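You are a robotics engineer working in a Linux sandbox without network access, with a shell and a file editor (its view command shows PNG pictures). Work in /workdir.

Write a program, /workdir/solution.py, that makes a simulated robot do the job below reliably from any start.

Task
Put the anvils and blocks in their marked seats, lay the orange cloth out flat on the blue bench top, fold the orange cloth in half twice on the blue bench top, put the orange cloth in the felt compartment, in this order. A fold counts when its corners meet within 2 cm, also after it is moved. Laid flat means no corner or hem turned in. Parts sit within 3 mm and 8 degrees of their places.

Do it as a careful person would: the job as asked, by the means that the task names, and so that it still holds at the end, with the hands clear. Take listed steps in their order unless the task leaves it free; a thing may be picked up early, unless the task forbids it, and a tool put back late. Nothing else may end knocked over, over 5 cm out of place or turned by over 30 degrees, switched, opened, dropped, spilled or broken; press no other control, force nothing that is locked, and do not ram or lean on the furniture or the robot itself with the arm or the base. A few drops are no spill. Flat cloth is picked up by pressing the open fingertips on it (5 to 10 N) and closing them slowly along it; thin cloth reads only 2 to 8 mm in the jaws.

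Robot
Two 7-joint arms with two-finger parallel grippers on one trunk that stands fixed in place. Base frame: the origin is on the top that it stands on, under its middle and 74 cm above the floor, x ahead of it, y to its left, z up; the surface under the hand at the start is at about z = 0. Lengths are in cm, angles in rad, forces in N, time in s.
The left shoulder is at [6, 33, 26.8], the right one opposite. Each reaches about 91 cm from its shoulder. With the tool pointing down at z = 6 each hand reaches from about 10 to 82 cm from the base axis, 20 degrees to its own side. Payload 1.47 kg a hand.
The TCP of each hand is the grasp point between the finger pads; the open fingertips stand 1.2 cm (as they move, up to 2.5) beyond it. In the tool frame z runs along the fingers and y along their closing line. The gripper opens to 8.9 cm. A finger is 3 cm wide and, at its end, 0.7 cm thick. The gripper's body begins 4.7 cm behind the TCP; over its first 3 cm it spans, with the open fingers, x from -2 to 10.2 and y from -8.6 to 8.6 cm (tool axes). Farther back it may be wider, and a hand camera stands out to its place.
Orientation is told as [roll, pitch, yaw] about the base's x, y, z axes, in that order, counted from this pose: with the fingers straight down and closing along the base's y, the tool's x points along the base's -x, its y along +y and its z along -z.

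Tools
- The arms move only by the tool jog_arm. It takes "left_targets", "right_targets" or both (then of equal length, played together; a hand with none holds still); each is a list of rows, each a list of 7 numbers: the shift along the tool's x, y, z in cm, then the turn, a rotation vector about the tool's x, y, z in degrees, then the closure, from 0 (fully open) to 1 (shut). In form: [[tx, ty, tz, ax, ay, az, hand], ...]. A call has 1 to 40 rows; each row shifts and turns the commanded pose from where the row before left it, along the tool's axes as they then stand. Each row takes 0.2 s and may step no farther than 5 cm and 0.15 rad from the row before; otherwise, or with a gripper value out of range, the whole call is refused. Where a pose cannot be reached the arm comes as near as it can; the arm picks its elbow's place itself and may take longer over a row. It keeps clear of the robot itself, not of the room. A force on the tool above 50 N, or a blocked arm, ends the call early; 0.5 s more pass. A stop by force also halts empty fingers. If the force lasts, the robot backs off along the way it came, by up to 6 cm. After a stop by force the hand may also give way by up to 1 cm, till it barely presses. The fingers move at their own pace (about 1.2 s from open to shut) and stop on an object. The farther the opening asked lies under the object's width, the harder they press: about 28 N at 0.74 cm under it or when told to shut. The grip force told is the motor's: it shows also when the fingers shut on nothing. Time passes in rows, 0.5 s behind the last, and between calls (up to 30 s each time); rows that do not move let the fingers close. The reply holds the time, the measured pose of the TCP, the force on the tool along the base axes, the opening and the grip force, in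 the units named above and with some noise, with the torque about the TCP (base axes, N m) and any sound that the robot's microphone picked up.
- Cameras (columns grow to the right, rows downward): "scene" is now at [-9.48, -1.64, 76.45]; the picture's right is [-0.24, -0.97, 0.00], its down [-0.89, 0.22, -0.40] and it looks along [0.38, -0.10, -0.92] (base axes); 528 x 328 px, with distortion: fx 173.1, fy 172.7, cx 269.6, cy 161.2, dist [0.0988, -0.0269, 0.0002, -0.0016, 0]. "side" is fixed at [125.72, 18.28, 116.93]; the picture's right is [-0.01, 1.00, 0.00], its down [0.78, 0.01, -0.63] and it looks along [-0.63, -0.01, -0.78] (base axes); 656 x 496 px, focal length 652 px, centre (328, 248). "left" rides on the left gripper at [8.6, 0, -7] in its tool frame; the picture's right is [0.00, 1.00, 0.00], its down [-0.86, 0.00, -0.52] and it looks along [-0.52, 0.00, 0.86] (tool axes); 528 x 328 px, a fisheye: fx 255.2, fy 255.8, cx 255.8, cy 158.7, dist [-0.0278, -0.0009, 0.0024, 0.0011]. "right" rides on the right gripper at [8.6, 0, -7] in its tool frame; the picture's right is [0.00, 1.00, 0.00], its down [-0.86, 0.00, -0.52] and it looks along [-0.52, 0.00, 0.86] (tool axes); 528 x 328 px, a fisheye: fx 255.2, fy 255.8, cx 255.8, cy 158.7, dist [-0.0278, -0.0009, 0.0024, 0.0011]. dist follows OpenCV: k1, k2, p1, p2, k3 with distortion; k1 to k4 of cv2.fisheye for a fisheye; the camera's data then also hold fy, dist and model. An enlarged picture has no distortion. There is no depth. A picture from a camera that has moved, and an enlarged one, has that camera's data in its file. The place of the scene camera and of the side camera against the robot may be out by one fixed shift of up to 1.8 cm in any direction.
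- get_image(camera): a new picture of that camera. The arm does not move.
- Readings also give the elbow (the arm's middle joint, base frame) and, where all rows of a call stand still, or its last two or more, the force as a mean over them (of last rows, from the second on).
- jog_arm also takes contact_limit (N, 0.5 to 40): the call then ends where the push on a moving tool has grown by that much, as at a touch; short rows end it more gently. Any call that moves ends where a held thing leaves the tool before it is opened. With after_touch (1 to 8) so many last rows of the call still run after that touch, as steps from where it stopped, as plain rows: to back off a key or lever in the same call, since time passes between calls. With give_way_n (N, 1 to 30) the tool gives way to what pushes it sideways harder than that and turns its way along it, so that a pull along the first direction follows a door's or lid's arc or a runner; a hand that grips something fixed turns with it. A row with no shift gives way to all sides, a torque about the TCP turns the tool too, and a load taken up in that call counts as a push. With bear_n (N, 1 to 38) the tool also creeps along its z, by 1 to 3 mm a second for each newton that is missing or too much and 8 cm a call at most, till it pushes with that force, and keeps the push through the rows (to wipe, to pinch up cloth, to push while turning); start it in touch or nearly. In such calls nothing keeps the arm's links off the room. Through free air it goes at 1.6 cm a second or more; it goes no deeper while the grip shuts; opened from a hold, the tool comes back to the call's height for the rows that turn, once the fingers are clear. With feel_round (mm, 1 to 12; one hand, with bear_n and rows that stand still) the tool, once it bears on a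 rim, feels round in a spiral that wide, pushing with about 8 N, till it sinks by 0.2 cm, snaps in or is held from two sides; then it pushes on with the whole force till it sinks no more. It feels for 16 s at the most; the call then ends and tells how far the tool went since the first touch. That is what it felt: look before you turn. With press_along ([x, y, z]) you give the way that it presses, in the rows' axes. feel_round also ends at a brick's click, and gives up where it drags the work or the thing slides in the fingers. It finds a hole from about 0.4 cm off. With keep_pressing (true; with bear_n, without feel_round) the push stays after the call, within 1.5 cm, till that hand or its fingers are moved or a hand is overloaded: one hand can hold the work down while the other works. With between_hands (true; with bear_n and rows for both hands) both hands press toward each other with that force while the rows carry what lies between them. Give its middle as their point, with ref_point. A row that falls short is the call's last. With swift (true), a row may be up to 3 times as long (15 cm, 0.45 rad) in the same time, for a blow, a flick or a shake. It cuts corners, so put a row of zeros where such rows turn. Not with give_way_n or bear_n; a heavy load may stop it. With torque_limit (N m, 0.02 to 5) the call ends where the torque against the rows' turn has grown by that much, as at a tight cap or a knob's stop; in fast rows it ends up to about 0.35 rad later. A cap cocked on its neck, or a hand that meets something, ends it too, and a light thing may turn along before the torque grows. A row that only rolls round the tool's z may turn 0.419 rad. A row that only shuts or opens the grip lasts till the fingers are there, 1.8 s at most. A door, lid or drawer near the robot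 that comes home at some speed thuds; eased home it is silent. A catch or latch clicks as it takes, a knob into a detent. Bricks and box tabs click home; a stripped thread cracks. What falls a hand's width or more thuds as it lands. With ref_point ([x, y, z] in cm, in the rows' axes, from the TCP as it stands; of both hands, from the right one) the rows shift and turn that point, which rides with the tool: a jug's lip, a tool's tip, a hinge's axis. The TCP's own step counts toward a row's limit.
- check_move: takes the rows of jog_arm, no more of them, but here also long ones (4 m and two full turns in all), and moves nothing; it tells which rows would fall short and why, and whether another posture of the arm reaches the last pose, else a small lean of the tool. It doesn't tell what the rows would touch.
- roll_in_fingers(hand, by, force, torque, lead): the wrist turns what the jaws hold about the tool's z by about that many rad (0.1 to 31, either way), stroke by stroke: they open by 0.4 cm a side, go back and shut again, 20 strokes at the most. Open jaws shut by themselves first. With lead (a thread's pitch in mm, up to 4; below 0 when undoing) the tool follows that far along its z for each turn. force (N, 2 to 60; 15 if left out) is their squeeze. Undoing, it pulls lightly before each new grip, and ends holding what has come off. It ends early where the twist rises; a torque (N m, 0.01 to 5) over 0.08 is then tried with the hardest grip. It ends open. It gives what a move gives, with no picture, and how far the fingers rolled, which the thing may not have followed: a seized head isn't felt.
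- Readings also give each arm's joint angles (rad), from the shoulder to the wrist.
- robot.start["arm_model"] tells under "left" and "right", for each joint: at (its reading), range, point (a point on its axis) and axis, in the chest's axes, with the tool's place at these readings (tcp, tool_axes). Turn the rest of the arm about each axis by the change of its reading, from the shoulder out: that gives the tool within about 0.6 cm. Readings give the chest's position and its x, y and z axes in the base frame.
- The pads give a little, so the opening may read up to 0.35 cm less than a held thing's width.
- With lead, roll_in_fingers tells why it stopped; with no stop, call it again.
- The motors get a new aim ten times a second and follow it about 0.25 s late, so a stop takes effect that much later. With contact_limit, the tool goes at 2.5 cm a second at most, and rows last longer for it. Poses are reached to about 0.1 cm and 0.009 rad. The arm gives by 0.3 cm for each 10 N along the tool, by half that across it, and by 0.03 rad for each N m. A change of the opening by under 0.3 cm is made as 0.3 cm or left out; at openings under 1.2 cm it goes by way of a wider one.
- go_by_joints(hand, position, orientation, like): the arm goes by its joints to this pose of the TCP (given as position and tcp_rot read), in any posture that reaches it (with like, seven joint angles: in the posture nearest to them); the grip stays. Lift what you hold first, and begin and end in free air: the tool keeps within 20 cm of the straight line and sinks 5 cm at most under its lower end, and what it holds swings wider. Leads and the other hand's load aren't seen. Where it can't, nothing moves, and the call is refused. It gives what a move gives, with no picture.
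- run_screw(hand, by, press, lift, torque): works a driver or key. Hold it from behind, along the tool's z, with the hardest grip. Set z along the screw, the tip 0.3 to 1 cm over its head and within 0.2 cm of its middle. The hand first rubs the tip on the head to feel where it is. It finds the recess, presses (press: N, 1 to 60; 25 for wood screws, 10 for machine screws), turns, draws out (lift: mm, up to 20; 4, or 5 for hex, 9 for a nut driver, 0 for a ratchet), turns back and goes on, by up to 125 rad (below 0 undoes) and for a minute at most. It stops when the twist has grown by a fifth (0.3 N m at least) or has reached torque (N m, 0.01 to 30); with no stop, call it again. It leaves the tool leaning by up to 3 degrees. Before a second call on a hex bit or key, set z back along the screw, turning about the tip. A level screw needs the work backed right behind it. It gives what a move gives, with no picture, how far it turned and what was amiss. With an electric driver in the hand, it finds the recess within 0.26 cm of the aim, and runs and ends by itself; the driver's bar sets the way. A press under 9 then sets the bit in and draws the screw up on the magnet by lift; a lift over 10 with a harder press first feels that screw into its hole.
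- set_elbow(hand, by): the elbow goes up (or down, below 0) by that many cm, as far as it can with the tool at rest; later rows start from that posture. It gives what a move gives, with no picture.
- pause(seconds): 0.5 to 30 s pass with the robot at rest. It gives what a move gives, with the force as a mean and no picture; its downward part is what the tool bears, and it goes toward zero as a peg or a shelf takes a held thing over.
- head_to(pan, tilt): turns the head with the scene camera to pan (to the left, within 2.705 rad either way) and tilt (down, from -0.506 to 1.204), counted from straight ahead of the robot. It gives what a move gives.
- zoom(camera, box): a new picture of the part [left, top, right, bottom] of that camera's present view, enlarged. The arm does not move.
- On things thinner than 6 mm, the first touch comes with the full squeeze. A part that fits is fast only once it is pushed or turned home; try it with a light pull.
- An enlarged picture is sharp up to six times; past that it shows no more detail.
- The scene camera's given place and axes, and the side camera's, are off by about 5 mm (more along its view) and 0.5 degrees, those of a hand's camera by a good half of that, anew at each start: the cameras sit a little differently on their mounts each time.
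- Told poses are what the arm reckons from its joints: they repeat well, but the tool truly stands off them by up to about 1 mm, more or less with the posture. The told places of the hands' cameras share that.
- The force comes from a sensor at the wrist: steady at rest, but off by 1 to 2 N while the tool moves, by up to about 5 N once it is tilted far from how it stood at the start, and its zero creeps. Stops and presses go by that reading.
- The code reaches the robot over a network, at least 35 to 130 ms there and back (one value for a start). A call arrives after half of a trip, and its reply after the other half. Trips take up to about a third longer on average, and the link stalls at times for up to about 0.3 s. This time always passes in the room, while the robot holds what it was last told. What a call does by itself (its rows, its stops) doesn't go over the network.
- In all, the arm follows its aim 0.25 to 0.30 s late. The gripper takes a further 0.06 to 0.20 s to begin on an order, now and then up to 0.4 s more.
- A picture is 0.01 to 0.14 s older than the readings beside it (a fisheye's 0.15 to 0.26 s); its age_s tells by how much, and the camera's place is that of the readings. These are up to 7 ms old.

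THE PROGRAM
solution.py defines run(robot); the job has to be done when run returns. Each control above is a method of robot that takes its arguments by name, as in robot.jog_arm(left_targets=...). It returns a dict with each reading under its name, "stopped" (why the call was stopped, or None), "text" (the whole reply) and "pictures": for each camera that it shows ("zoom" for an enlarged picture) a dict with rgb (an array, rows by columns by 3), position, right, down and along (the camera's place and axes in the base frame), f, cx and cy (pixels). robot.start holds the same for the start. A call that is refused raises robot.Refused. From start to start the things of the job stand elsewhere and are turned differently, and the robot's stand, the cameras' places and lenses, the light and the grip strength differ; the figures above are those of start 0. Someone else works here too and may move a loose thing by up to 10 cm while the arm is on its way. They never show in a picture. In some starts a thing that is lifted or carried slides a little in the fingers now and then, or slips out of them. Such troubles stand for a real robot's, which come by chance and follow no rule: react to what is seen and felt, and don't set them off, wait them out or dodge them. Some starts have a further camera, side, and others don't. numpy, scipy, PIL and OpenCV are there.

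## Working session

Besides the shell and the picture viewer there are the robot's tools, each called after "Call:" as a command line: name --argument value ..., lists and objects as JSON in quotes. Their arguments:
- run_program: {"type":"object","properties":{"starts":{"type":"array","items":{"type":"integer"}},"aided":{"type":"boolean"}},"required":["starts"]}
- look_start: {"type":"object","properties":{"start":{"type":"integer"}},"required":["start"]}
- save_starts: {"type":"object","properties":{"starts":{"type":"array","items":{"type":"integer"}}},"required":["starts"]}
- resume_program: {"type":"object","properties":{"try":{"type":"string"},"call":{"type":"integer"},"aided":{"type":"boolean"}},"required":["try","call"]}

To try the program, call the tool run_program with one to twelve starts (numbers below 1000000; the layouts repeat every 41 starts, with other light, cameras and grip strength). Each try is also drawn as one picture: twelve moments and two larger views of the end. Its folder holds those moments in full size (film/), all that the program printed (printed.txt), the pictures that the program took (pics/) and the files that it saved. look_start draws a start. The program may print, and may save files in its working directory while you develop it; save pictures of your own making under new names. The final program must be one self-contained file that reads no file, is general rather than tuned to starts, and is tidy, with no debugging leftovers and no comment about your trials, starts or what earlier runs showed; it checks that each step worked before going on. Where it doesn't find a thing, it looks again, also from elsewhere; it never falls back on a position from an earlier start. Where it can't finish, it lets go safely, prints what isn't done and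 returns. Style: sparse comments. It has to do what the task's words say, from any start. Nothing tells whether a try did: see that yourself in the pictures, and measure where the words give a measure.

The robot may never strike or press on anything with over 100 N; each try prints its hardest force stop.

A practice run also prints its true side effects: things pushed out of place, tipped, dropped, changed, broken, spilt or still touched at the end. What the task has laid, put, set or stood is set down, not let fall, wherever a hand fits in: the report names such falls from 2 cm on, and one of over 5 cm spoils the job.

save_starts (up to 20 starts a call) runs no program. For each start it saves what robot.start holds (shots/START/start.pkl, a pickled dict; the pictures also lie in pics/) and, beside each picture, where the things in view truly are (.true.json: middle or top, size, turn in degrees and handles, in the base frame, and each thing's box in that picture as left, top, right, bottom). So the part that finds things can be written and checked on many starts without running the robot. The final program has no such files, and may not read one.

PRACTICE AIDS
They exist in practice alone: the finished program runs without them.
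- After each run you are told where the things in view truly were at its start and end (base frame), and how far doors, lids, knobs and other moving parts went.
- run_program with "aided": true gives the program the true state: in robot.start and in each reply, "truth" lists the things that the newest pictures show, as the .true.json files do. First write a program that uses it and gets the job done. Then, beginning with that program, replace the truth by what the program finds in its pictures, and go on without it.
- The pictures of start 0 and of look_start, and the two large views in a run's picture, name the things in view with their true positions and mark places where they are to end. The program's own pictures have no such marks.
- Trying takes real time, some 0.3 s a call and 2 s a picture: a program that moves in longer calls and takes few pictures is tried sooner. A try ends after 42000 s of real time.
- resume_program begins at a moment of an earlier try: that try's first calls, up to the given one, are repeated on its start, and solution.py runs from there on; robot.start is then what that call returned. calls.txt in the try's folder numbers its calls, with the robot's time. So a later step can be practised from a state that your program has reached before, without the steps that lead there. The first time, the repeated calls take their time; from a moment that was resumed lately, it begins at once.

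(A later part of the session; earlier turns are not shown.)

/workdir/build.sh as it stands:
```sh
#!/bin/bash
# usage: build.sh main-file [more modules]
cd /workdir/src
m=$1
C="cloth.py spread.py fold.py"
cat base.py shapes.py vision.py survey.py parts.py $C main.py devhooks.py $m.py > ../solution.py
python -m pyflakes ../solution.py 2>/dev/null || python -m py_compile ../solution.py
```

```bash
cd /workdir; cat src/cloth.py src/spread.py
```

```text
CLOTH_SIDE, LAYER = 31.2, 0.11
GAPE, FINGER_IN, ON_HEM = 4.1, 1.7, 1.1
PATIENCE = 1500


def cloth_mask(view, site):
    """The cloth's pixels; against the wood of the case only its full colour tells it apart."""
    tones, pixels = colours(view.rgb), pixel_grid(view.size)[::2, ::2]
    ground = view.on_level(pixels, 0)
    felt = np.all([np.abs(site.case.inv()(view.on_level(pixels, z)) - FELT)[..., :2] < FELT_HALF - 0.3 for z in (FELT[2], CASE_TOP)], (0, 3))
    wood, near = (mask.repeat(2, 0).repeat(2, 1) for mask in
                  (hidden(CASE.placed(site.case), view.pose.p, ground, 0.8) & ~felt, site.bench.depth(ground) > -60))
    plain = is_orange(view.rgb) & near & ~wood
    hue, saturation, value = np.median(tones[:, plain], 1) if plain.sum() > 3000 else (27, 0.72, 0.9)
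    full = (np.abs(tones[0] - hue) < 5) & (tones[1] > 0.86 * saturation) & (tones[2] > 0.6 * value) & near
    return ndimage.binary_opening(plain | ndimage.binary_opening(full, np.ones((7, 7))), iterations=2)


class Outline:
    """The cloth's outline on the bench, anticlockwise in even steps; its marks are where it bends."""

    STEP = 0.25

    def __init__(self, view, pixels, z):
        points = view.on_level(pixels, z) * [1, 1, 0]
        if cv2.contourArea(np.float32(points[:, :2]), True) < 0:
            points = points[::-1]
        points = ndimage.gaussian_filter1d(points, 1.5, 0, mode="wrap")
        way = np.cumsum(norm(points - np.roll(points, 1, 0)))
        steps = np.arange(0, way[-1], self.STEP)
        self.points = np.array([np.interp(steps, way, c, period=way[-1]) for c in points.T]).T
        self.view, self.z = view, z
        self.share, self.middle = area(self.points) / CLOTH_SIDE ** 2, (self.points.min(0) + self.points.max(0)) / 2
        ahead, behind = np.roll(self.points, -8, 0) - self.points, self.points - np.roll(self.points, 8, 0)
        bend = wrap(heading(ahead.T) - heading(behind.T))
        self.marks = np.flatnonzero((bend == ndimage.maximum_filter1d(bend, 21, mode="wrap")) & (bend > 0.3))
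        self.corners = max(combinations(self.marks, 4), key=lambda four: area(self.at(four)), default=(0, 1, 2, 3))
        self.sides = list(zip(self.corners, np.roll(self.corners, -1)))

    def at(self, marks):
        return self.points[np.asarray(marks) % len(self.points)]

    def depth(self, point):
        return cv2.pointPolygonTest(np.float32(self.points[:, :2]), (float(point[0]), float(point[1])), True)

    def edges(self, mark, near=3, far=20):
        """The directions in which the outline leaves a mark, ahead and behind."""
        return unit(self.at([mark + far, mark - far]) - self.at([mark + near, mark - near]))

    def angle(self, mark, near=3, far=20):
        ahead, behind = self.edges(mark, near, far)
        return (heading(behind) - heading(ahead)) % (2 * np.pi)

    def shading(self, mark):
        """How unevenly the cloth is lit just inside a mark."""
        patch = self.at(mark) + (pixel_grid([30, 30]) * 0.1 + 0.6) @ self.edges(mark, 1, 14) + UP * self.z
        tone = np.log(blur(sample(self.view.rgb, self.view.project(patch)).mean(-1), 1.5) + 5)
        return np.hypot(*np.gradient(tone, 0.1)).mean()

    def neatness(self, mark):
        """The log odds that a mark is one of the cloth's own corners, lying flat."""
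        bluntness = max(self.angle(mark, 0, 5) - 1.85, 0)
        return 1.8 - 3.8 * bluntness - 2 * abs(self.angle(mark, 2, 12) - np.pi / 2) - 4 * self.shading(mark)

    def length(self, first, last):
        return norm(self.at(last) - self.at(first))

    def facing(self, first, last):
        return unit(np.cross(self.at(last) - self.at(first), UP))

    def stretch(self, first, last):
        return self.at(first + np.arange((last - first) % len(self.points) + 1))

    def waviness(self, first, last):
        return np.abs((self.stretch(first, last) - self.at(first)) @ self.facing(first, last)).max()

    def is_rectangle(self, long, short, tolerance):
        lengths = sorted(self.length(*side) for side in self.sides)
        return (np.abs(np.subtract(lengths, [short, short, long, long])).max() < tolerance
                and max(self.waviness(*side) for side in self.sides) < tolerance)

    def faulty_corners(self, bluntest):
        """Those corners of the best fitting square that the cloth does not fill, each with its diagonal and what is cut off."""
        yaw = np.angle(sum(np.exp(4j * heading(self.facing(*side))) for side in self.sides)) / 4
        ways, points, faults = np.array([level(yaw + k * np.pi / 2) for k in range(4)]), self.points - self.middle, []
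        for pair in zip(ways, np.roll(ways, 1, 0)):
            corner, diagonal = np.percentile(points @ np.transpose(pair), 86, 0) @ pair, unit(sum(pair))
            mark = (points @ diagonal).argmax()
            cut = (corner - points[mark]) @ diagonal
            if cut > 1.4 or self.angle(mark, 0, 8) > bluntest:
                faults.append((self.middle + corner, diagonal, cut))
        return faults

    def is_flat(self, bluntest):
        return self.share > 0.95 and self.is_rectangle(CLOTH_SIDE - 0.4, CLOTH_SIDE - 0.4, 1.4) and not self.faulty_corners(bluntest)


def upright_reach(height):
    return np.sqrt(62.5 ** 2 - height ** 2) + 7.4


def lean_to_reach(shoulder, tips, stretch=0.0):
    """How far, and which way, the fingers must lean outward to get to a place."""
    out = at_height(tips - shoulder, 0)
    return unit(out) * max(norm(out) - upright_reach(tips[2]) - stretch, 0) / 26


def hands_apart(tools, shoulders):
    balls, radii = np.array([[0, 0, -11], [0, 0, -22], [8, 0, -10]]), np.array([5.5, 5.0, 2.9])
    gaps = norm(tools["left"](balls)[:, None] - tools["right"](balls)) - radii - radii[:, None]
    forearms = [norm((np.linspace(tools[h].p, shoulders[h], 30) - tools[OTHER[h]](balls[1]))[:, :2]).min() for h in HANDS]
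    return gaps.min() > 0.5 and min(forearms) > 10.5


def glide(waypoints, pace=3.4):
    """Stations along the waypoints, smoothed over the time of one swing of the hanging cloth."""
    way = np.r_[0, np.cumsum(norm(np.diff(waypoints, axis=0) * [1, 1, 1, 28, 3]) + 1e-6)]
    steps = np.clip(np.arange(-2, way[-1] // pace + 5) * way[-1] / (way[-1] // pace + 1), 0, way[-1])
    return np.array([np.convolve(np.interp(steps, way, c), np.ones(4) / 4, "valid") for c in np.transpose(waypoints)]).T


class Hold:
    """One pinch, or two side by side, that move as one.

    A pinch is given by its mouth, where the inner finger stands, and the way from there to the outer finger.
    A station is the mouths' middle, the heading of that way, and how much each hand is still turned to its own.
    """

    def __init__(self, rig, pinches, cameras, gape, sweep=1):
        self.rig, self.hands, self.gape, self.sweep = rig, list(pinches), gape, sweep
        self.depth, self.pinching = gape + ON_HEM, self.hands
        middle, outward = np.mean(list(pinches.values()), 0)
        half = pinches[self.hands[0]][0] - middle
        line = half if len(pinches) == 2 else np.cross(UP, outward)
        self.side = np.sign(np.cross(outward, line)[2])
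        self.span, self.ground = 2 * norm(half), middle[2]
        self.station = np.array([*middle, heading(line) - self.side * np.pi / 2, 1])
        self.yaws = {h: -camera * self.side * np.pi / 2 for h, camera in zip(pinches, cameras)}
        self.skews = {h: wrap(heading(way) - self.station[3]) for h, (_, way) in pinches.items()}
        self.rise, self.descent, self.idle, self.neat, self.trusts, self.cant = [], [], {}, False, {}, 0.0

    def widen(self, by):
        self.gape, self.depth = self.gape + by, self.depth + by
        self.station[:3] -= by * level(self.station[3])

    def at(self, point, z, outward=None):
        spin = 0 if outward is None else wrap(heading(outward) - self.station[3])
        return np.array([*at_height(point, z), self.station[3] + spin, 0])

    def mouth(self, hand, station):
        return station[:3] + level(station[3] + self.side * np.pi / 2) * SIDE[hand] * self.span / 2

    def tools(self, station):
        tools = {}
        for h in self.hands:
            tips, yaw = self.mouth(h, station), station[3] + station[4] * self.skews[h] + self.yaws[h]
            tools[h] = tips_at(tips, tool_axes(yaw, lean_to_reach(self.rig.shoulder[h], tips)))
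        return tools

    def jaws(self, hand, width):
        """The tool at the present station with both fingertips down; for reach it may only lean sideways."""
        facing = self.station[3] + self.station[4] * self.skews[hand]
        mouth, outward, sideways = self.mouth(hand, self.station), level(facing), level(facing + np.pi / 2)
        need = max((lean_to_reach(self.rig.shoulder[hand], mouth + outward * by, 0.7) for by in (0, self.sweep * self.gape / 2)), key=norm)
        roll = np.clip(need @ need / (need @ sideways + 1e-9), -0.6, 0.6)
        tips = mouth + outward * self.sweep * width / 2 + UP * 1.4 * abs(roll)
        return tips_at(tips, tool_axes(facing + self.yaws[hand], sideways * roll + outward * self.cant), width)

    def hang(self, top):
        shares = [[0, 0, 0.1, 0, 0], [0.1, 0.1, 0.35, 0.1, 0.3], [0.75, 0.75, 1, 0.9, 1], [1] * 5]
        self.rise = list(self.station + (top - self.station) * shares)
        return self

    def lay(self, end, forward, drop, travel):
        """Plan to hang the cloth up, drop long, and to draw it out over travel to the end."""
        steep = min(drop - 6, travel - 11)
        self.descent = [self.at(end - forward * left, z, forward) for left, z in ((steep + 4, steep + 3), (3, 3), (0, 2.5))]
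        return self.hang(self.at(end - forward * travel, drop + 4.5, forward))

    def feasible(self, obstacles):
        rig, stations = self.rig, glide([self.station, *self.rise, *self.descent], 6)
        path = [{h: self.jaws(h, self.gape) for h in self.hands}] + [self.tools(s) for s in stations]
        for h, tool in path[0].items():
            twists = np.unwrap([rig.wrist_turn(h, tools[h]) for tools in path])
            leans = [norm(tool_lean(tools[h].R)) for tools in path]
            nearest = min(norm((tools[h].p - rig.shoulder[h])[:2]) for tools in path)
            if np.abs(twists).max() > (2.8 if self.span > 16 else 3.45 if self.span else 2.97) or leans[0] > 0.36 or max(leans) > 0.7 or nearest < 25.5:
                debug("no", h, np.abs(twists).max(), leans[0], max(leans), nearest)
                return False
            if gap(obstacles, tool(gripper_points(self.gape)) + UP * 0.8) < 0.5:
                debug("no", h, "gap")
                return False
        return len(self.hands) == 1 or all(hands_apart(tools, rig.shoulder) for tools in path)


class ClothWork:
    """Looking at the cloth, pinching it, carrying it and setting it down."""

    def __init__(self, site):
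        self.site, self.rig = site, site.rig
        self.along, self.across = site.case.R[:, 0], site.case.R[:, 1]
        self.obstacles = CASE.placed(site.case) + ROBOT_FEET
        shoulder = site.case.inv()(self.rig.shoulder["right"])
        self.middle = site.case([max(shoulder[0] + 55.5, 17) + CLOTH_SIDE / 2, shoulder[1] + 7, 0])
        self.last_seen, self.missed = self.place(6, -5), []
        self.brink = self.find_brink(self.look_from_above(self.place(0, -20), 20), -5)
        debug("brink", self.brink, site.case.inv()(self.middle))

    def place(self, along, across):
        return self.middle + along * self.along + across * self.across

    def way(self, degrees):
        return level(heading(self.along) + np.radians(degrees))

    def look_from_above(self, middle, radius):
        rig, height = self.rig, min(1.6 * radius + 6, 45)
        out = at_height(middle + (0.3 * height - 6.5) * self.across - rig.shoulder["left"], 0)
        over = at_height(rig.shoulder["left"] + unit(out) * np.clip(norm(out), 22, upright_reach(height)), height)
        aside = self.site.case([-8 if norm(middle - self.site.case.p) < 16 else 4, -19, 21])
        goals = {"left": Pose(over, tool_axes(heading(-self.across))), "right": Pose(aside, tool_axes(heading(self.way(225))))}
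        if not rig.move({h: rig.route(h, goal, 10) for h, goal in goals.items()}, FULL_OPEN, step=4.8, swing=0.14, rest=2):
            for hand in HANDS[::-1]:
                rig.travel(hand, goals[hand])
        for hand, swivel in zip(HANDS, (1.5, 0.4)):
            if abs(rig.state[hand + "_joint angles"][2]) > swivel:
                rig.repose(hand, goals[hand])
        return rig.close_up("left", at_height(middle, 0), radius)

    def find_brink(self, view, spot):
        """How far across the bench its free edge lies: at the first marked change of colour, going outward."""
        offsets = np.arange(-17, -40, -0.05)
        strip = self.place(spot + np.arange(-7, 12, 0.5)[:, None], offsets[:, None, None])
        pixels = view.project(strip)
        clear = view.inside(pixels) & (sample(blur(cloth_mask(view, self.site), 2), pixels) < 0.01)
        clear &= ~hidden(view.fingers, view.pose.p, strip, 0.4)
        tones = np.log(sample(blur(view.rgb, 1), pixels) + 10)
        steps = np.where(clear[4:] & clear[:-4], norm(tones[4:] - tones[:-4]), 0)
        steps = np.percentile(ndimage.gaussian_filter1d(steps, 3, 0), 60, 1)
        marked = (steps == ndimage.maximum_filter1d(steps, 21)) & (steps > np.clip(0.3 * steps.max(), 0.035, 0.055))
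        if not marked.any():
            raise Trouble("the bench's edge was not found")
        debug("steps", steps[marked].round(3), np.median(steps))
        return offsets[marked.argmax() + 2]

    def look(self, radius=25, z=0.2, wary=False):
        """The cloth's whole outline, looked for first where it was left."""
        spots = [self.last_seen, self.place(12, -8), self.site.case(FELT), self.place(5, 18), self.place(28, 5)]
        for _ in range(8):
            if not spots:
                break
            view = self.look_from_above(spots.pop(0), radius)
            snagged = list(filter(self.snagged, HANDS)) if wary else []
            if snagged:
                self.shed(snagged[0])
                spots.insert(0, self.last_seen)
                continue
            found = blobs(cloth_mask(view, self.site))
            outline = found and Outline(view, found[0], z)
            if outline and outline.share > 0.04:
                debug("look", dict(keep=1, view=view, outline=outline.points, case=self.site.case, z=z), outline.share * 973.44, np.array([(outline.length(*s), outline.waviness(*s), outline.angle(s[0], 0, 8)) for s in outline.sides]).T.round(1).tolist(), cloth_truth(self))
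                self.last_seen = outline.middle
                if in_sight(view, outline.points + UP * z, 4).mean() > 0.995:
                    return outline
                spots.insert(0, outline.middle)
            radius = 29
        raise Trouble("the cloth was not found")

    def misses(self, place, within):
        return sum(norm((place - mouth)[:2]) < within for mouth in self.missed)

    def first_feasible(self, holds):
< truncated lines 274-326 >
...           if max(map(rig.width, hands)) < thickest or not wider:
                break
            self.unpinch(hold, hold.gape)
            hold.widen(wider)
        rig.stroke(dict.fromkeys(hands, np.outer([0.4, 1.0, 1.7], UP)), [0] * 3)
        hold.station[2] += 1.2
        debug("pinched", [rig.width(h) for h in hands], [round(float(norm(tool_lean(rig.pose(h).R))), 2) for h in hands])
        empty = [mouths[h] for h in hands if rig.width(h) < 1.1 * LAYER]
        self.missed = empty and missed + empty
        if empty:
            self.land(hold, 0)
            self.unpinch(hold, hold.gape)
            raise Trouble("the fingers did not catch the cloth")

    def unpinch(self, hold, width):
        """Open under a push, which draws the pinched ridge flat again."""
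        lifts = np.outer([0] * 9 + [0.6, 2, 4], UP)
        self.knead(hold, np.r_[0, np.linspace(1.2, width, 6), [width] * 5], 8, dict.fromkeys(hold.pinching, lifts))

    def holds(self, hand):
        return self.rig.opening[hand] == 0 and self.rig.width(hand) > 0.6 * LAYER

    def follow(self, hold, stations, **options):
        path = [hold.tools(s) for s in stations]
        arrived = self.rig.move({h: [tools[h] for tools in path] for h in hold.hands}, step=4.9, swing=0.145, **options)
        hold.station = stations[-1 if arrived else np.argmin([norm(tools["left"].p - self.rig.pose("left").p) for tools in path])]
        return arrived

    def carry(self, hold, waypoints, pace=3.4, **options):
        if not self.follow(hold, glide([hold.station, *waypoints], pace), **options) or not all(map(self.holds, hold.hands)):
            debug("lost", hold.station, [self.rig.width(h) for h in hold.hands])
            self.put_down(hold)
            raise Trouble("the cloth did not stay in the fingers")
        debug("peek", self, hold.station[:3], [self.rig.width(h) for h in hold.hands])

    def put_down(self, hold):
        """Lower what is still held onto the free part of the bench."""
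        if any(map(self.holds, hold.hands)):
            spot, height = hold.station[:3], hold.station[2]
            if height > 13 or any(gap(self.obstacles, tool(gripper_points(6))) < 1 for tool in hold.tools(hold.at(spot, 1.5)).values()):
                spot = self.place(0, 10)
            self.follow(hold, glide([hold.station, hold.at(spot, min(height, 12)), hold.at(spot, 1.5)]))
        self.last_seen = hold.station[:3]

    def land(self, hold, back=0.6):
        """Set the pinches down a little backward, so that the edge before them lies outward, and harder on the inner fingers."""
        hold.cant = 0.008
        way = UP * (hold.station[2] - hold.ground) + back * level(hold.station[3])
        hold.station = hold.station - np.r_[way, 0, 0]
        self.touch_down(hold, 0, {h: [hold.jaws(h, 0).shifted(way * s - UP * 0.03) for s in (0.75, 0.45, 0.2, 0)] for h in hold.pinching})

    def snagged(self, hand):
        """Whether cloth hangs from a finger of the raised, open hand."""
        view, tool = self.rig.picture(hand), self.rig.pose(hand)
        below = view.project(tool([[0, side * FULL_OPEN / 2, 4] for side in (1, -1)]))
        mask = cloth_mask(view, self.site)
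        share = max(mask[norm(pixel_grid(view.size) - pixel) < 22].mean() for pixel in below)
        debug("snag", hand, share)
        return share > 0.25

    def shed(self, hand):
        """Free an open hand of the cloth that clings to it: draw the cloth out, pin it with the other hand and lift."""
        debug("ACT", "shed")
        rig, other, forward = self.rig, OTHER[hand], SIDE[hand] * self.across
        low = {h: Pose(self.place(-3, 2.5 + 6.2 * SIDE[h]) + 3.8 * UP, tool_axes(heading(-SIDE[h] * self.across))) for h in HANDS}
        rig.park(other)
        rig.move({hand: rig.route(hand, low[hand].shifted(22 * (UP - forward)), 32) + [low[hand]]}, 3, step=3)
        rig.travel(other, low[other].shifted(UP), 4)
        rig.move({other: low[other].shifted(-2 * UP)}, step=0.5, contact_limit=12)
        debug("peek", self, low[hand].p, rig.force(other))
        rig.move({hand: low[hand].shifted(16 * UP + 6 * forward)}, step=1.5)
        debug("peek", self, low[hand].p, rig.force(other))
        rig.move({other: low[other].shifted(8 * UP)})
        self.last_seen = self.place(-3, 2.5)

    def let_go(self):
        """Open the shut hands and draw them back; one that is pitched over rises as its lower finger comes down."""
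        widths, back = np.array([1.5, 3, 4.5, 6, 6, 6, 6, 6]), np.array([0, 0, 0, 0, 0, 0, 1, 3])
        axes = {h: self.rig.pose(h).R for h in HANDS if self.rig.opening[h] == 0}
        if axes:
            self.rig.stroke({h: np.outer(widths * (0.02 + abs(R[2, 1]) / 2), UP) - np.outer(back, R[:, 2]) for h, R in axes.items()}, list(widths))


class Spreading(ClothWork):
    """Opens the cloth out by hanging it up and drawing it out on the bench, again and again."""

    def __init__(self, site):
        super().__init__(site)
        self.trail, self.held, self.steps_done = None, [], 0
        self.deadline = self.rig.state["time"] + PATIENCE

    def trust(self, outline, mark):
        """How likely a mark is at one of the cloth's own corners; the one that hung lowest always is."""
        odds = outline.neatness(mark) - 0.5
        if self.trail is not None:
            odds += 2.5 * np.exp(((outline.at(mark) - outline.points) @ self.trail).min() / 4)
        former = [0.75 * trust for place, trust in self.held if mark == min(outline.marks, key=lambda m: norm(outline.at(m) - place))]
        return max([1 / (1 + np.exp(-odds))] + former)

    def was_held(self, outline, marks):
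        return len(self.held) == 2 and all(norm(outline.at(marks) - place).min() < 7 for place, _ in self.held)

    def single_holds(self, outline, marks):
        """Pinches for the left hand: at those of the marks that look most like corners, else anywhere on the cloth."""
        spots = []
        for trust, mark in sorted(((self.trust(outline, m), m) for m in marks), reverse=True):
            inward = unit(outline.edges(mark).sum(0))
            spots.append((trust, outline.at(mark) + inward * 5.8, -inward))
        inner = [p for p in Plan(outline.middle, 15, 2.5).points.reshape(-1, 3) if outline.depth(p) > 2]
        for point in sorted(inner, key=outline.depth, reverse=True):
            spots += [(0, at_height(point, z), way) for z in (0, FELT[2]) for way in (self.along, self.across)]
        for (trust, mouth, outward), camera in product(spots, (1, -1)):
            if outline.depth(mouth) > 1:
                hold = Hold(self.rig, {"left": (mouth, outward)}, [camera], GAPE)
                hold.trusts = {"left": trust}
                debug("note", hold, "D", trust, self.site.case.inv()(mouth))
                yield hold.lay(self.place(15, 16), self.way(48), 36, 43)

    def corner_pinch(self, outline, mark, leaving, chord, sense, depth):
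        """The pinch next to a mark on the edge that leaves it."""
        along = level(heading(chord) + np.clip(wrap(heading(leaving) - heading(chord)), -0.6, 0.6))
        inward, depth = np.cross(UP, along) * sense, depth + 1.2 * min(self.misses(outline.at(mark), 9), 3)
        for shift in np.arange(FINGER_IN - 0.2, 7, 0.5):
            mouth = outline.at(mark) + along * shift + inward * depth
            if outline.depth(mouth) > 0.4:
                break
        return mouth, -inward

    def edge_holds(self, outline, first, last, gape):
        """The ways to take the outline's stretch between two marks by its ends."""
        chord = outline.at(last) - outline.at(first)
        pinches = [self.corner_pinch(outline, first, outline.edges(first)[0], chord, 1, gape + ON_HEM),
                   self.corner_pinch(outline, last, outline.edges(last)[1], -chord, -1, gape + ON_HEM)]
        for order, cameras in product((1, -1), ((1, 1), (-1, 1), (1, -1))):
            hold = Hold(self.rig, dict(zip(HANDS, pinches[::order])), cameras, gape)
            hold.trusts = {h: self.trust(outline, mark) for h, mark in zip(HANDS, (first, last)[::order])}
            yield hold

    def over_brink(self, hold, outward, drop, end):
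        """Plan to hang the cloth beside the bench and to draw it up over the edge, which wipes its lower hem straight."""
        hold.descent = [hold.at(self.place(0, self.brink + by), z, outward) for by, z in ((-5, drop), (-5, drop - 8), (4, 0.7 * drop - 5))] + end
        return hold.hang(hold.at(self.place(0, self.brink - 2), drop + 4, outward))

    def on_bench(self, hold):
        forward, overhang = -hold.side * self.across, max(hold.span + 2 * FINGER_IN - CLOTH_SIDE, 0)
        drop = np.hypot(CLOTH_SIDE - hold.depth, CLOTH_SIDE - hold.span)
        return hold.lay(self.place(overhang / 2, 1) + 14 * forward, forward, drop, 35)

    def rough_holds(self, outline, gape):
        """Two-handed holds on a cloth that is still doubled, those first that are most likely on one hem."""
        trust, edges = {m: self.trust(outline, m) for m in outline.marks}, []
        for a, b in product(outline.marks, repeat=2):
            length, way = outline.length(a, b), len(outline.stretch(a, b)) * outline.STEP
            if 17 < length < CLOTH_SIDE + 2 and way < min(1.5 * length, CLOTH_SIDE + 9) and max(trust[a], trust[b]) > 0.4:
                whole = np.exp(-((CLOTH_SIDE - length) / 7) ** 2 - outline.waviness(a, b) / 3)
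                if not self.was_held(outline, (a, b)):
                    edges.append((trust[a] + trust[b] + max(trust[a], trust[b]) + 1.2 * whole, a, b))
        for merit, a, b in sorted(edges, reverse=True):
            if merit > max(edges)[0] - 0.9:
                for hold in self.edge_holds(outline, a, b, gape):
                    hold.neat = min(outline.neatness(a), outline.neatness(b)) > 0.3 and outline.length(a, b) > CLOTH_SIDE - 2.5
                    edge = hold.neat and hold.side < 0
                    debug("note", hold, "R" + "-+"[int(hold.side < 0)] + "e" * int(edge), merit, hold.trusts, self.site.case.inv()(outline.at([a, b]))[:, :2].ravel(), hold.span, max(edges)[0])
                    yield self.ironed(hold) if edge else self.on_bench(hold)

    def ironed(self, hold):
        outward = -hold.side * self.across
        return self.over_brink(hold, outward, CLOTH_SIDE - hold.depth, [hold.at(self.place(0, v), z, outward) for v, z in ((5, 4), (12, 2.5))])

    def hem_holds(self, outline, tries):
        """Holds on a hem of a cloth that lies nearly open. Taking the hem next to the case turns it a quarter round each time."""
        options = []
        for side in outline.sides:
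            neatness = min(outline.neatness(side[0]), outline.neatness(side[1]), 1)
            merit = neatness - 0.6 * max(abs(outline.length(*side) - CLOTH_SIDE) - 1.4, 0) - 0.8 * outline.facing(*side) @ self.along
            for hold in self.edge_holds(outline, *side, GAPE):
                hold.neat = True
                options.append((max(merit, -1) + 0.01 * merit - (0.3 * hold.side + 0.9 * self.was_held(outline, side)) * tries, hold))
        for merit, hold in sorted(options, key=lambda option: -option[0]):
            if hold.side < 0:
                debug("note", hold, "He", merit, np.degrees(hold.station[3] - heading(self.along)), hold.span)
                yield self.ironed(hold)
            debug("note", hold, "H" + "-+"[int(hold.side < 0)], merit, np.degrees(hold.station[3] - heading(self.along)), hold.span)
            yield self.on_bench(hold)

    def tighten(self, hold):
        """Draw the hands apart until the cloth is taut between them or a whole hem long."""
        rig, full = self.rig, CLOTH_SIDE - 2 * FINGER_IN
        if len(hold.pinching) == 2 and hold.span < full - 0.6:
            hold.span = full
            taut = not self.follow(hold, [hold.station], contact_limit=3.5)
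            tips = [rig.pose(h)([0, 0, tip_reach(0)]) for h in HANDS]
            hold.span = norm(tips[0] - tips[1]) - 0.5 * taut
            debug("tightened", taut, hold.span, {h: (rig.force(h), rig.width(h)) for h in HANDS})

    def lay_out(self, hold):
        debug("ACT", *hold.note)
        self.pinch(hold)
        self.trail, self.held = None, []
        single = max(self.rig.width(h) for h in hold.hands) < 2.5 * LAYER
        self.carry(hold, hold.rise[:-1])
        self.tighten(hold)
        self.carry(hold, hold.rise[-1:] + hold.descent)
        if hold.neat or single and len(hold.hands) == 2:
            self.land(hold)
            self.unpinch(hold, hold.gape + 1)
        else:
            self.follow(hold, glide([hold.station, hold.at(hold.station[:3] - 0.6 * level(hold.station[3]), 1.3)]))
            self.let_go()
        self.trail = unit(at_height(hold.rise[-1] - hold.station, 0))
        self.held = [(hold.mouth(h, hold.station) - 3 * self.trail, trust) for h, trust in hold.trusts.items()]
        self.last_seen = hold.station[:3] + (12 if len(hold.hands) == 1 else 9) * self.trail

    def spread(self, usable):
        """Lay the cloth out until it is flat and usable gives a hold on it.

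        Layers that keep clinging together are parted by narrower pinches, then by one far from the edges.
        """
        doubled, opened, stuck, smoothed = 0, 0, 0, False
        while self.rig.state["time"] < self.deadline:
            outline, bluntest = self.look(wary=True), np.pi if smoothed else 2.1
            hold = outline.is_flat(bluntest) and usable(outline)
            if hold:
                return hold
            faults = outline.faulty_corners(bluntest)
            smoothed = outline.share > 0.92 and 0 < len(faults) < 3 and max(cut for *_, cut in faults) < 3.5 and not smoothed
            if not smoothed:
                stuck = stuck % 6 + 1 if outline.share < 0.52 else 0
                if outline.share > 0.76:
                    opened += 1
                    hold = opened <= 6 and self.first_feasible(self.hem_holds(outline, opened))
                elif (outline.share > 0.3 or self.held) and stuck < 6:
                    doubled += 1
                    hold = doubled <= 5 and self.first_feasible(self.rough_holds(outline, 4.0 if stuck < 4 else 3.2))
                if not hold:
                    doubled, opened, hold = 0, 0, self.first_feasible(self.single_holds(outline, outline.marks if stuck < 6 else []))
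                if not hold:
                    raise Trouble("the cloth is out of reach")
            try:
                if hold:
                    self.lay_out(hold)
                else:
                    for corner, outward, cut in faults:
                        self.pat("left", corner - 1.2 * outward, outward, np.clip(2 * cut + 0.5, 3, 6))
            except (Trouble, self.rig.robot.Refused) as trouble:
                self.recover(trouble)
        raise Trouble("the cloth would not lie as it should")

    def recover(self, trouble):
        print(f"{trouble}; trying again")
        debug("TROUBLE", str(trouble))
        self.let_go()
```

```bash
cd /workdir; cat src/base.py src/main.py src/devhooks.py src/run_cloth.py src/run_all.py
```

```text
from itertools import combinations, product

import cv2
import numpy as np
from scipy import ndimage
from scipy.optimize import least_squares
from scipy.spatial.transform import Rotation

HANDS = ("left", "right")
OTHER = {"left": "right", "right": "left"}
SIDE = {"left": 1, "right": -1}
UP = np.array([0.0, 0.0, 1.0])
TOOL_DOWN = np.diag([-1.0, 1.0, -1.0])
CAMERA_AT = np.array([8.6, 0.0, -7.0])
CAMERA_TILT = np.radians(31.1)
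FULL_OPEN = 8.9


class Trouble(Exception):
    """A step did not work out."""


def unit(v):
    v = np.asarray(v, float)
    return v / np.maximum(np.linalg.norm(v, axis=-1, keepdims=True), 1e-12)


def norm(v):
    return np.linalg.norm(v, axis=-1)


def turn(rotvec):
    return Rotation.from_rotvec(rotvec).as_matrix()


def rotvec(R):
    return Rotation.from_matrix(R).as_rotvec()


def heading(v):
    return np.arctan2(v[1], v[0])


def level(angle):
    return np.array([np.cos(angle), np.sin(angle), 0.0])


def wrap(angle):
    return (angle + np.pi) % (2 * np.pi) - np.pi


def at_height(p, z):
    return np.array([p[0], p[1], z], float)


class Pose:
    def __init__(self, p=(0, 0, 0), R=np.eye(3)):
        self.p, self.R = np.array(p, float), np.array(R, float)

    def __call__(self, points):
        return np.asarray(points, float) @ self.R.T + self.p

    def __matmul__(self, other):
        return Pose(self(other.p), self.R @ other.R)

    def inv(self):
        return Pose(-self.R.T @ self.p, self.R.T)

    def shifted(self, by):
        return Pose(self.p + by, self.R)


def tip_reach(width):
    """How far the fingertips stand beyond the TCP; they swing on 5.5 cm links."""
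    return np.sqrt(5.5 ** 2 - (3.55 - (FULL_OPEN - width) / 2) ** 2) - 3.0


def tool_axes(yaw, lean=(0, 0, 0)):
    """Tool turned by yaw, with its fingers leaning from straight down toward the level vector lean (rad)."""
    return turn(np.cross(lean, UP)) @ turn(UP * yaw) @ TOOL_DOWN


def tool_yaw(R):
    return np.arctan2(-R[1, 0] - R[0, 1], R[1, 1] - R[0, 0])


def tool_lean(R):
    return unit(at_height(R[:, 2], 0)) * (np.pi - tilt_of(R))


def tilt_of(R):
    return np.arccos(np.clip(R[2, 2], -1, 1))


class View:
    """A picture with its camera."""

    def __init__(self, picture, mount=Pose(), fingers=()):
        self.rgb, self.fingers, self.tone = picture["rgb"], fingers, None
        axes = np.array([picture["right"], picture["down"], picture["along"]], float).T
        self.told = Pose(picture["position"], Rotation.from_matrix(axes).as_matrix())
        self.pose = self.told @ mount
        self.f = np.array([picture["f"], picture.get("fy", picture["f"])], float)
        self.centre = np.array([picture["cx"], picture["cy"]], float)
        self.size = np.array(self.rgb.shape[1::-1])
        self.lens = None
        if picture.get("model"):
            k = picture["dist"]
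            if picture["model"] == "fisheye":
                a = np.linspace(0, 1.5, 400)
                self.lens = np.tan(a), a * (1 + k[0] * a ** 2 + k[1] * a ** 4 + k[2] * a ** 6 + k[3] * a ** 8)
            else:
                r = np.linspace(0, 1.9, 400)
                self.lens = r, np.maximum.accumulate(r * (1 + k[0] * r ** 2 + k[1] * r ** 4 + k[4] * r ** 6))

    def project(self, points):
        q = (np.asarray(points, float) - self.pose.p) @ self.pose.R
        xy = q[..., :2] / np.maximum(q[..., 2:], 1e-3)
        if self.lens:
            r = np.maximum(norm(xy), 1e-9)
            xy = xy * (np.interp(r, *self.lens, right=50) / r)[..., None]
        return xy * self.f + self.centre

    def rays(self, pixels):
        xy = (np.asarray(pixels, float) - self.centre) / self.f
        if self.lens:
            r = np.maximum(norm(xy), 1e-9)
            xy = xy * (np.interp(r, *self.lens[::-1]) / r)[..., None]
        return unit(np.concatenate([xy, np.ones_like(xy[..., :1])], -1) @ self.pose.R.T)

    def on_level(self, pixels, z):
        d = self.rays(pixels)
        return self.pose.p + d * (z - self.pose.p[2]) / np.minimum(d[..., 2:], -1e-3)

    def inside(self, pixels, margin=0):
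        return np.all((pixels >= margin) & (pixels <= self.size - 1 - margin), -1)


class Rig:
    """The two arms and their cameras, moved by poses in the base frame."""

    def __init__(self, robot):
        self.robot = robot
        self.state = dict(robot.start)
        self.opening = {h: self.width(h) if self.state[h + "_finger_force"] < 5 else 0.0 for h in HANDS}
        self.mount = {h: Pose() for h in (*HANDS, "scene", "side")}
        self.shoulder = {"left": np.array([6, 33, 26.8]), "right": np.array([6, -33, 26.8])}
        self.lens = {}

    def note(self, reply):
        self.state.update(reply)
        return reply

    def pose(self, hand):
        R = Rotation.from_euler("xyz", self.state[hand + "_tcp_rot"]).as_matrix() @ TOOL_DOWN
        return Pose(self.state[hand + "_position"], R)

    def width(self, hand):
        return self.state[hand + "_width"]

    def force(self, hand):
        return np.array(self.state[hand + "_ft_force"], float)

    def fingers(self):
        return [solid.placed(self.pose(h)) for h in HANDS for solid in gripper_solids(self.width(h))]

    def last_joint(self, hand):
        return self.state[hand + "_joint angles"][6] * SIDE[hand]

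    def wrist_turn(self, hand, pose):
        """The tool's yaw counted from the middle of the last joint's range."""
        return wrap(tool_yaw(pose.R) - heading(pose([0, 0, -25]) - self.shoulder[hand]) - np.pi)

    def path(self, hand, goals, step, swing, counts=None):
        """Poses from the present one through the goals, never turning the wrist through its stop."""
        start = self.pose(hand)
        twist = self.last_joint(hand) + wrap(self.wrist_turn(hand, start) - self.last_joint(hand))
        legs = []
        for i, goal in enumerate(goals):
            yaw0, lean0, lean1 = tool_yaw(start.R), tool_lean(start.R), tool_lean(goal.R)
            spin = wrap(tool_yaw(goal.R) - yaw0)
            change = self.wrist_turn(hand, goal) - twist
            if abs(spin) > 0.3 or norm(goal.p - start.p) > 15:
                spin = change + wrap(spin - change)
            twist += spin + wrap(change - spin)
            n = counts[i] if counts else int(max(1, np.ceil(norm(goal.p - start.p) / step),
                                                 np.ceil(np.hypot(spin, 1.3 * norm(lean1 - lean0)) / swing)))
            legs.append([Pose(start.p + (goal.p - start.p) * s, tool_axes(yaw0 + spin * s, lean0 + (lean1 - lean0) * s))
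                         for s in np.arange(1, n + 1) / n])
            start = goal
        return legs

    def rows(self, start, poses, openings):
        out = []
        for pose, opening in zip(poses, openings):
            step = start.inv() @ pose
            closure = float(np.clip(1 - opening / FULL_OPEN, 0, 1))
            out.append([*step.p.tolist(), *np.degrees(rotvec(step.R)).tolist(), closure])
            start = pose
        return out

    def jog(self, rows, **options):
        for i in range(0, len(next(iter(rows.values()))), 40):
            reply = self.note(self.robot.jog_arm(**{h + "_targets": r[i:i + 40] for h, r in rows.items()}, **options))
            debug("jog", {h: self.pose(h).p for h in rows}, (reply["stopped"] or "")[:90], [l[:300] for l in reply["text"].split("\n") if "out of reach" in l] or "")
            if reply["stopped"] or "out of reach" in reply["text"]:
                return False
        return True

    def move(self, goals, opening=None, step=4.0, swing=0.125, rest=0, **options):
        """Take each hand in goals through its poses, together; tells whether they came through."""
        goals = {h: [g] if isinstance(g, Pose) else list(g) for h, g in goals.items()}
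        counts = np.max([[len(leg) for leg in self.path(h, g, step, swing)] for h, g in goals.items()], 0).tolist()
        rows = {}
        for h, g in goals.items():
            poses = sum(self.path(h, g, step, swing, counts), []) + g[-1:] * rest
            self.opening[h] = self.opening[h] if opening is None else opening
            rows[h] = self.rows(self.pose(h), poses, [self.opening[h]] * len(poses))
        return self.jog(rows, **options)

    def stroke(self, shifts, openings, **options):
        """Shift the hands from where they were last sent, a row for each shift, so that a push is kept up."""
        rows = {}
        for h, way in shifts.items():
            widths = openings[h] if isinstance(openings, dict) else openings
            rows[h] = self.rows(self.pose(h), [self.pose(h).shifted(by) for by in way], widths)
            self.opening[h] = widths[-1]
        return self.jog(rows, **options)

    def route(self, hand, goal, height=16.0):
        """Up, across and down to the goal."""
        ends = self.pose(hand), goal
        return [Pose(at_height(end.p, max(end.p[2], height)), end.R) for end in ends] + [goal]

    def travel(self, hand, goal, opening=None):
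        if self.move({hand: self.route(hand, goal)}, opening, rest=2):
            return
        if not self.state["stopped"]:
            self.unbend(hand)
        if not self.move({hand: self.route(hand, goal, 22)}, opening, rest=2):
            raise Trouble(f"the {hand} hand was stopped on its way")

    def repose(self, hand, pose):
        """Go to the pose by the joints, into the posture with the elbow up."""
        like = [-SIDE[hand] * heading(pose.p - self.shoulder[hand]), 0.3, 0, 2, 0, 1.2, SIDE[hand] * self.wrist_turn(hand, pose)]
        try:
            self.note(self.robot.go_by_joints(hand=hand, position=pose.p.tolist(), like=list(map(float, like)),
                                              orientation=Rotation.from_matrix(pose.R @ TOOL_DOWN).as_euler("xyz").tolist()))
            debug("reposed", hand, self.state[hand + "_joint angles"], self.state["stopped"])
        except self.robot.Refused as refusal:
            print(refusal)

    def unbend(self, hand):
        """Bring an arm that has run out of reach back to an easy place."""
        out = at_height(self.pose(hand).p - self.shoulder[hand], 0)
        self.repose(hand, Pose(self.shoulder[hand] + unit(out) * np.clip(norm(out) - 10, 30, 50), tool_axes(heading(out) + np.pi)))

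    def park(self, hand):
        outward = 0.7 * SIDE[hand]
        place = self.shoulder[hand] + 30 * level(outward) + 2 * UP
        if norm(self.pose(hand).p - place) > 3:
            self.travel(hand, Pose(place, tool_axes(outward + np.pi + np.clip(self.last_joint(hand), -2.4, 2.4))))

    def reaches(self, hand, goals):
        poses = sum(self.path(hand, goals, 12.0, 0.5), [])
        try:
            reply = self.robot.check_move(**{hand + "_targets": self.rows(self.pose(hand), poses, [4.0] * len(poses))})
        except self.robot.Refused as refusal:
            debug("refused", str(refusal))
            return False
        debug("check", reply["text"][:300])
        return "fall short" not in reply["text"]

    def grip(self, hand, opening, rows=1, rest=0):
        openings = np.linspace(self.opening[hand], opening, rows + 1)[1:].tolist() + [opening] * rest
        return self.stroke({hand: np.zeros((len(openings), 3))}, openings)

    def picture(self, camera):
        picture = self.note(self.robot.get_image(camera=camera))["pictures"][camera]
        view = View(picture, self.mount[camera], self.fingers())
        if camera in HANDS:
            self.lens[camera] = View(picture)
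            self.lens[camera].pose = self.pose(camera).inv() @ view.told
        return view

    def close_up(self, hand, point, radius):
        """An enlarged picture of a ball round the point."""
        if hand not in self.lens:
            self.picture(hand)
        lens = self.lens[hand]
        q = self.pose(hand).inv()(point)
        half = min(lens.f[0] * np.arctan(radius / norm(q - lens.pose.p)), lens.size[1] / 2 - 1)
        middle = np.clip(lens.project(q), half, lens.size - 1 - half)
        box = np.round([*(middle - half), *(middle + half)]).astype(int).tolist()
        picture = self.note(self.robot.zoom(camera=hand, box=box))["pictures"]["zoom"]
        return View(picture, self.mount[hand], self.fingers())


def camera_pose(target, distance, yaw, slant=0.0):
    """Tool pose whose camera looks at target, heading yaw, slant rad up from straight down."""
    R = tool_axes(yaw, level(yaw) * (slant - CAMERA_TILT))
    sight = level(yaw) * np.sin(slant) - UP * np.cos(slant)
    return Pose(np.asarray(target) - sight * distance - R @ CAMERA_AT, R)


def tips_at(point, R, width=0.0):
    return Pose(np.asarray(point) - R[:, 2] * tip_reach(width), R)


CLOTH_STEPS = ["laying the cloth out flat", "folding it twice", "putting it in the felt compartment"]


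def stand_clear(rig):
    """Set down whatever is still held, open the hands and park them."""
    for hand in HANDS:
        try:
            if rig.state[hand + "_finger_force"] > 5:
                tool = rig.pose(hand)
                rig.move({hand: Pose(at_height(tool.p, min(tool.p[2], 4)), tool.R)}, step=0.5, contact_limit=5)
                rig.grip(hand, rig.width(hand) + 1.5, rows=4, rest=2)
            rig.park(hand)
        except (Trouble, rig.robot.Refused) as trouble:
            print(trouble)


def run(robot):
    rig, folding, undone = Rig(robot), None, ["seating the anvils and blocks"] + CLOTH_STEPS
    debug("begin", rig)
    try:
        site = Site(rig)
        Seating(site).run()
        undone = CLOTH_STEPS
        folding = Folding(site)
        folding.run()
        print("The parts are seated and the folded cloth is in the felt compartment.")
    except Exception as trouble:
        debug("CRASH", traceback.format_exc()[-900:])
        print(f"Stopped: {trouble}. Not done: {', '.join(undone[folding.steps_done if folding else 0:])}.")
    stand_clear(rig)
    debug("ACT", "DONE", fold_error(15))


import pickle, time, traceback
np.set_printoptions(precision=2, suppress=True, linewidth=250)
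V = {}
DEV = dict(t0=time.time(), n=0, rig=None, limit=1500, log=open("log.txt", "w"))
TN = {'flat anvil': 'flat anvil', 'vee anvil': 'vee anvil', 'steel block': 'steel hardness block', 'brass block': 'brass hardness block'}


def plain(x):
    if isinstance(x, View):
        return dict(kind="view", rgb=x.rgb, told=plain(x.told), pose=plain(x.pose), f=x.f, centre=x.centre, lens=x.lens,
                    fingers=[(s.half, plain(s.pose), s.round) for s in x.fingers])
    if isinstance(x, Pose):
        return dict(kind="pose", p=x.p, R=x.R)
    if isinstance(x, dict):
        return {k: plain(v) for k, v in x.items()}
    if isinstance(x, (list, tuple)):
        return [plain(v) for v in x]
    return x


def truth(name):
    for t in DEV["rig"].state.get("truth") or []:
        if t["name"] == TN.get(name, name):
            return t


def keep(tag, **items):
    DEV["n"] += 1
    rig = DEV["rig"]
    items.update(truth=rig.state.get("truth"), tools={h: rig.pose(h) for h in HANDS})
    pickle.dump(plain(items), open(f"d{DEV['n']:03d}_{tag.replace(' ', '_')}.pkl", "wb"))
    return f"#{DEV['n']}"


def debug(tag, *a):
    if tag == "begin":
        DEV.update(rig=a[0], t0=time.time())
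        return
    if tag == "note":
        a[0].note = a[1:]
        return
    if tag == "open corner":
        job, corner, outward = a
        rig = job.rig
        debug("hand", dict(keep=1, view=rig.close_up("right", corner, 6)), cloth_truth(job), fold_error(15))
        return
    if tag == "found":
        job, views = a
        a = [keep(tag, views=views, parts=job.parts, case=job.site.case)]
        a += [(n[:3], job.site.case.inv()(p.p), round(np.degrees(tilt_of(p.R)))) for n, p in job.parts.items()]
    elif tag == "peek":
        a = [keep(tag, view=peek(a[0], a[1])), *a[2:], cloth_truth(a[0])]
    elif len(a) == 5 and isinstance(a[1], View):
        name, view, before, after, agreement = a
        t = truth(name)
        a = [keep(tag, name=name, view=view, before=before, after=after), name, "shift", after.p - before.p,
             "turn", np.degrees(rotvec(after.R @ before.R.T)), agreement]
        if t and tag != "seat row":
            a += ["seen-true", after.p - t["centre"], "tilt", np.degrees(tilt_of(after.R)), t["tilt"], "yaw", t["yaw"]]
    elif a and isinstance(a[0], dict) and a[0].pop("keep", 0):
        a = [keep(tag, **a[0]), *a[1:]]
    sim = DEV["rig"].state.get("time", 0) if DEV["rig"] else 0
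    text = " ".join(f"{x:.2f}" if isinstance(x, float) else str(x) for x in a).replace("array", "").replace("\n", " | ")
    print(f"[{sim:.0f} {time.time() - DEV['t0']:.0f}] {tag}: {text}", file=DEV["log"], flush=True)
    if time.time() - DEV["t0"] > DEV["limit"]:
        DEV["limit"] = 1e9
        raise OutOfTime()


class OutOfTime(BaseException):
    pass


def start_number(robot):
    return {(36.9, 28.0, 36.0): 0, (38.7, 25.4, 28.2): 1, (41.9, 19.7, 29.9): 2, (44.3, 29.9, 25.5): 3, (35.0, 30.2, 35.0): 4, (42.1, 32.0, 29.1): 5, (32.9, 21.2, 36.1): 6, (42.1, 33.0, 25.8): 7, (38.8, 25.3, 30.4): 8, (47.7, 39.8, 27.7): 9, (37.1, 27.6, 36.2): 10, (39.1, 24.6, 32.8): 11, (39.8, 23.7, 29.6): 12, (37.8, 26.8, 30.9): 13, (50.3, 32.8, 28.1): 14, (44.3, 29.8, 31.8): 15, (39.1, 24.7, 28.7): 16, (37.3, 27.4, 30.6): 17, (37.9, 26.5, 32.2): 18, (42.1, 32.8, 27.7): 19, (51.4, 42.1, 31.3): 20, (43.1, 35.1, 28.6): 21, (42.6, 18.0, 28.6): 22, (39.9, 33.6, 29.7): 23, (41.9, 27.6, 28.2): 24, (39.2, 30.9, 27.6): 25, (36.4, 28.4, 31.4): 26, (41.1, 34.0, 28.0): 27, (49.8, 37.1, 35.6): 28, (50.0, 35.0, 30.5): 29}.get(tuple(round(float(x), 1) for x in robot.start["left_position"]), -1)


def cloth_truth(job):
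    t = truth("orange cloth")
    return t and (np.round(job.site.case.inv()(t["own_corners"]), 1).tolist(), t["top_z"], t.get("lies_open"))


def fold_error(length):
    t = truth("orange cloth")
    if not t:
        return None
    c = np.array(t["own_corners"])
    d = norm(c[:, None] - c)
    return "ERR", round(float(d.max() if length < 20 else min(max(d[0, 1], d[2, 3]), max(d[0, 3], d[1, 2]))), 2)


def peek(job, point):
    rig = job.rig
    camera = "side" if "side" in rig.robot.start["pictures"] else "scene"
    wide = View(rig.robot.start["pictures"][camera])
    point = at_height(point, point[2] * 0.55)
    half = wide.f[0] * 21 / norm(point - wide.pose.p)
    m = np.clip(wide.project(point), half, wide.size - 1 - half)
    reply = rig.note(rig.robot.zoom(camera=camera, box=np.round([*(m - half), *(m + half)]).astype(int).tolist()))
    return View(reply["pictures"]["zoom"])


whole_job, _apart, _run = run, Folding.corners_apart, Folding.run
Seating.run = Seating.take_in = lambda *a: None


def corners_apart(self, stacks):
    apart, t = _apart(self, stacks), truth("orange cloth")
    if t:
        c = np.array(t["own_corners"])
        near = {h: c[norm(c - s[0]) < 10] for h, s in stacks.items()}
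        true = [h for h, n in near.items() if (norm(n[:, None] - n).max() > 2 if len(n) else h in apart and not DEV.get("again"))]
        DEV["again"] = bool(true) and not DEV.get("again")
        debug("GATE", apart, true)
        return true
    return apart


def again(self):
    for k in range(DEV.get("cycles", 9)):
        self.deadline = 1e9
        _run(self)
        debug("ACT", "DONE", fold_error(15))


Folding.corners_apart, Folding.run = corners_apart, again


def run(robot):
    DEV["limit"] = 2700
    odd = int(sum(robot.start["left_joint angles"]) * 1000) % 2
    V.update(odd=odd, apex=14.5 if odd else 15.2)
    debug("V", V)
    try:
        whole_job(robot)
    except OutOfTime:
        debug("CRASH", "OutOfTime")


whole_job, _apart = run, Folding.corners_apart


def corners_apart(self, stacks):
    apart, t = _apart(self, stacks), truth("orange cloth")
    if t:
        c = np.array(t["own_corners"])
        near = {h: c[norm(c - s[0]) < 10] for h, s in stacks.items()}
        true = [h for h, n in near.items() if (norm(n[:, None] - n).max() > 2 if len(n) else h in apart and not DEV.get("again"))]
        DEV["again"] = bool(true) and not DEV.get("again")
        debug("GATE", apart, true)
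        return true
    return apart


Folding.corners_apart = corners_apart


def run(robot):
    DEV["limit"] = 10500
    try:
        whole_job(robot)
    except OutOfTime:
        debug("CRASH", "OutOfTime")
```

```bash
cd /workdir; sed -n 270,330p src/cloth.py; sed -i 's/apex=14.5 if odd else 15.2/apex=11.3 if odd else 12.5/' src/run_cloth.py; ./build.sh run_cloth; N=24 python mock.py 2>&1 | tail -5
```

```text
    def misses(self, place, within):
        return sum(norm((place - mouth)[:2]) < within for mouth in self.missed)

    def first_feasible(self, holds):
        for hold in holds:
            if max(self.misses(hold.mouth(h, hold.station), 1.2) for h in hold.hands) < 2 and hold.feasible(self.obstacles):
                return hold

    def touch_down(self, hold, width, routes):
        """Follow the routes down until the fingertips just bear."""
        rig = self.rig
        hold.idle = {h: rig.force(h)[2] for h in routes}
        if not rig.move(routes, width, step=4.8, swing=0.14, rest=2):
            raise Trouble("the fingers did not get down to the bench")
        for _ in range(3):
            light = [h for h in routes if rig.force(h)[2] - hold.idle[h] < 1]
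            if light:
                rig.stroke({h: [UP * -0.18] * 3 for h in light}, [width] * 3)
        debug("down", {h: (rig.force(h), np.array(rig.state[h + "_wrist_torque"]) @ rig.pose(h).R) for h in routes}, list(hold.idle.values()))

    def press_on(self, hold, width, run_up=0.0):
        """Set the fingertips on the cloth; gliding in over a run-up lays a curled edge down outward."""
        slope = (3, 1), (1.6, 1), (0.9, 0.95), (0.6, 0.7), (0.45, 0.35), (0.3, 0.05), (-0.06, 0)
        ways = {h: [hold.jaws(h, width).shifted(UP * z - share * run_up * level(hold.station[3])) for z, share in slope] for h in hold.pinching}
        self.touch_down(hold, width, {h: self.rig.route(h, way[0], 11) + way[1:] for h, way in ways.items()})

    def pat(self, hand, spot, outward, run_up):
        """Press a raised corner flat with the shut fingers."""
        rig = self.rig
        holds = [Hold(rig, {hand: (spot, outward)}, [camera], 0) for camera in (1, -1)]
        hold = self.first_feasible(sorted(holds, key=lambda h: abs(rig.wrist_turn(hand, h.jaws(hand, 0)) - rig.last_joint(hand))))
        if hold:
            debug("ACT", "i", self.site.case.inv()(spot))
            self.press_on(hold, 0, run_up)
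            self.knead(hold, [0] * 10, 5, {hand: np.outer([0] * 7 + [0.6, 2, 5], UP)})

    def knead(self, hold, widths, force, shifts=None):
        """Work the jaws under a steady push while each inner fingertip keeps its place, but for the shifts."""
        rig, ways = self.rig, {}
        for h in hold.pinching:
            start = hold.jaws(h, rig.opening[h]).p + UP * 0.05 * (force + hold.idle[h] - rig.force(h)[2])
            ways[h] = np.array([hold.jaws(h, width).p - start for width in widths]) + (shifts[h] if shifts else 0)
        rig.stroke(ways, list(widths))

    def pinch(self, hold, thickest=2.0):
        """Press the open fingertips on the cloth and close them along it, so that it rises between them in a ridge.

        A ridge that stands across the jaws is let out and made again, of another size.
        """
        rig, hands, missed = self.rig, hold.pinching, self.missed
        mouths = {h: hold.mouth(h, hold.station) for h in hands}
        self.missed = missed + list(mouths.values())
        for wider in (0.6, -1.0, None):
            self.press_on(hold, hold.gape, 1.3 * hold.neat)
            self.knead(hold, np.r_[np.linspace(hold.gape, 0, int(2 * hold.gape) + 1), 0, 0], 9)
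            debug("closed", hold.gape, [(rig.width(h), float(rig.force(h)[2])) for h in hands])
            if max(map(rig.width, hands)) < thickest or not wider:
                break
            self.unpinch(hold, hold.gape)
            hold.widen(wider)
        rig.stroke(dict.fromkeys(hands, np.outer([0.4, 1.0, 1.7], UP)), [0] * 3)
[346 4] FOLDED: None
[346 4] STOWED: [7.91 7.94 1.8 ] None
[346 4] ACT: DONE None
[354 4] ACT: DONE None
```

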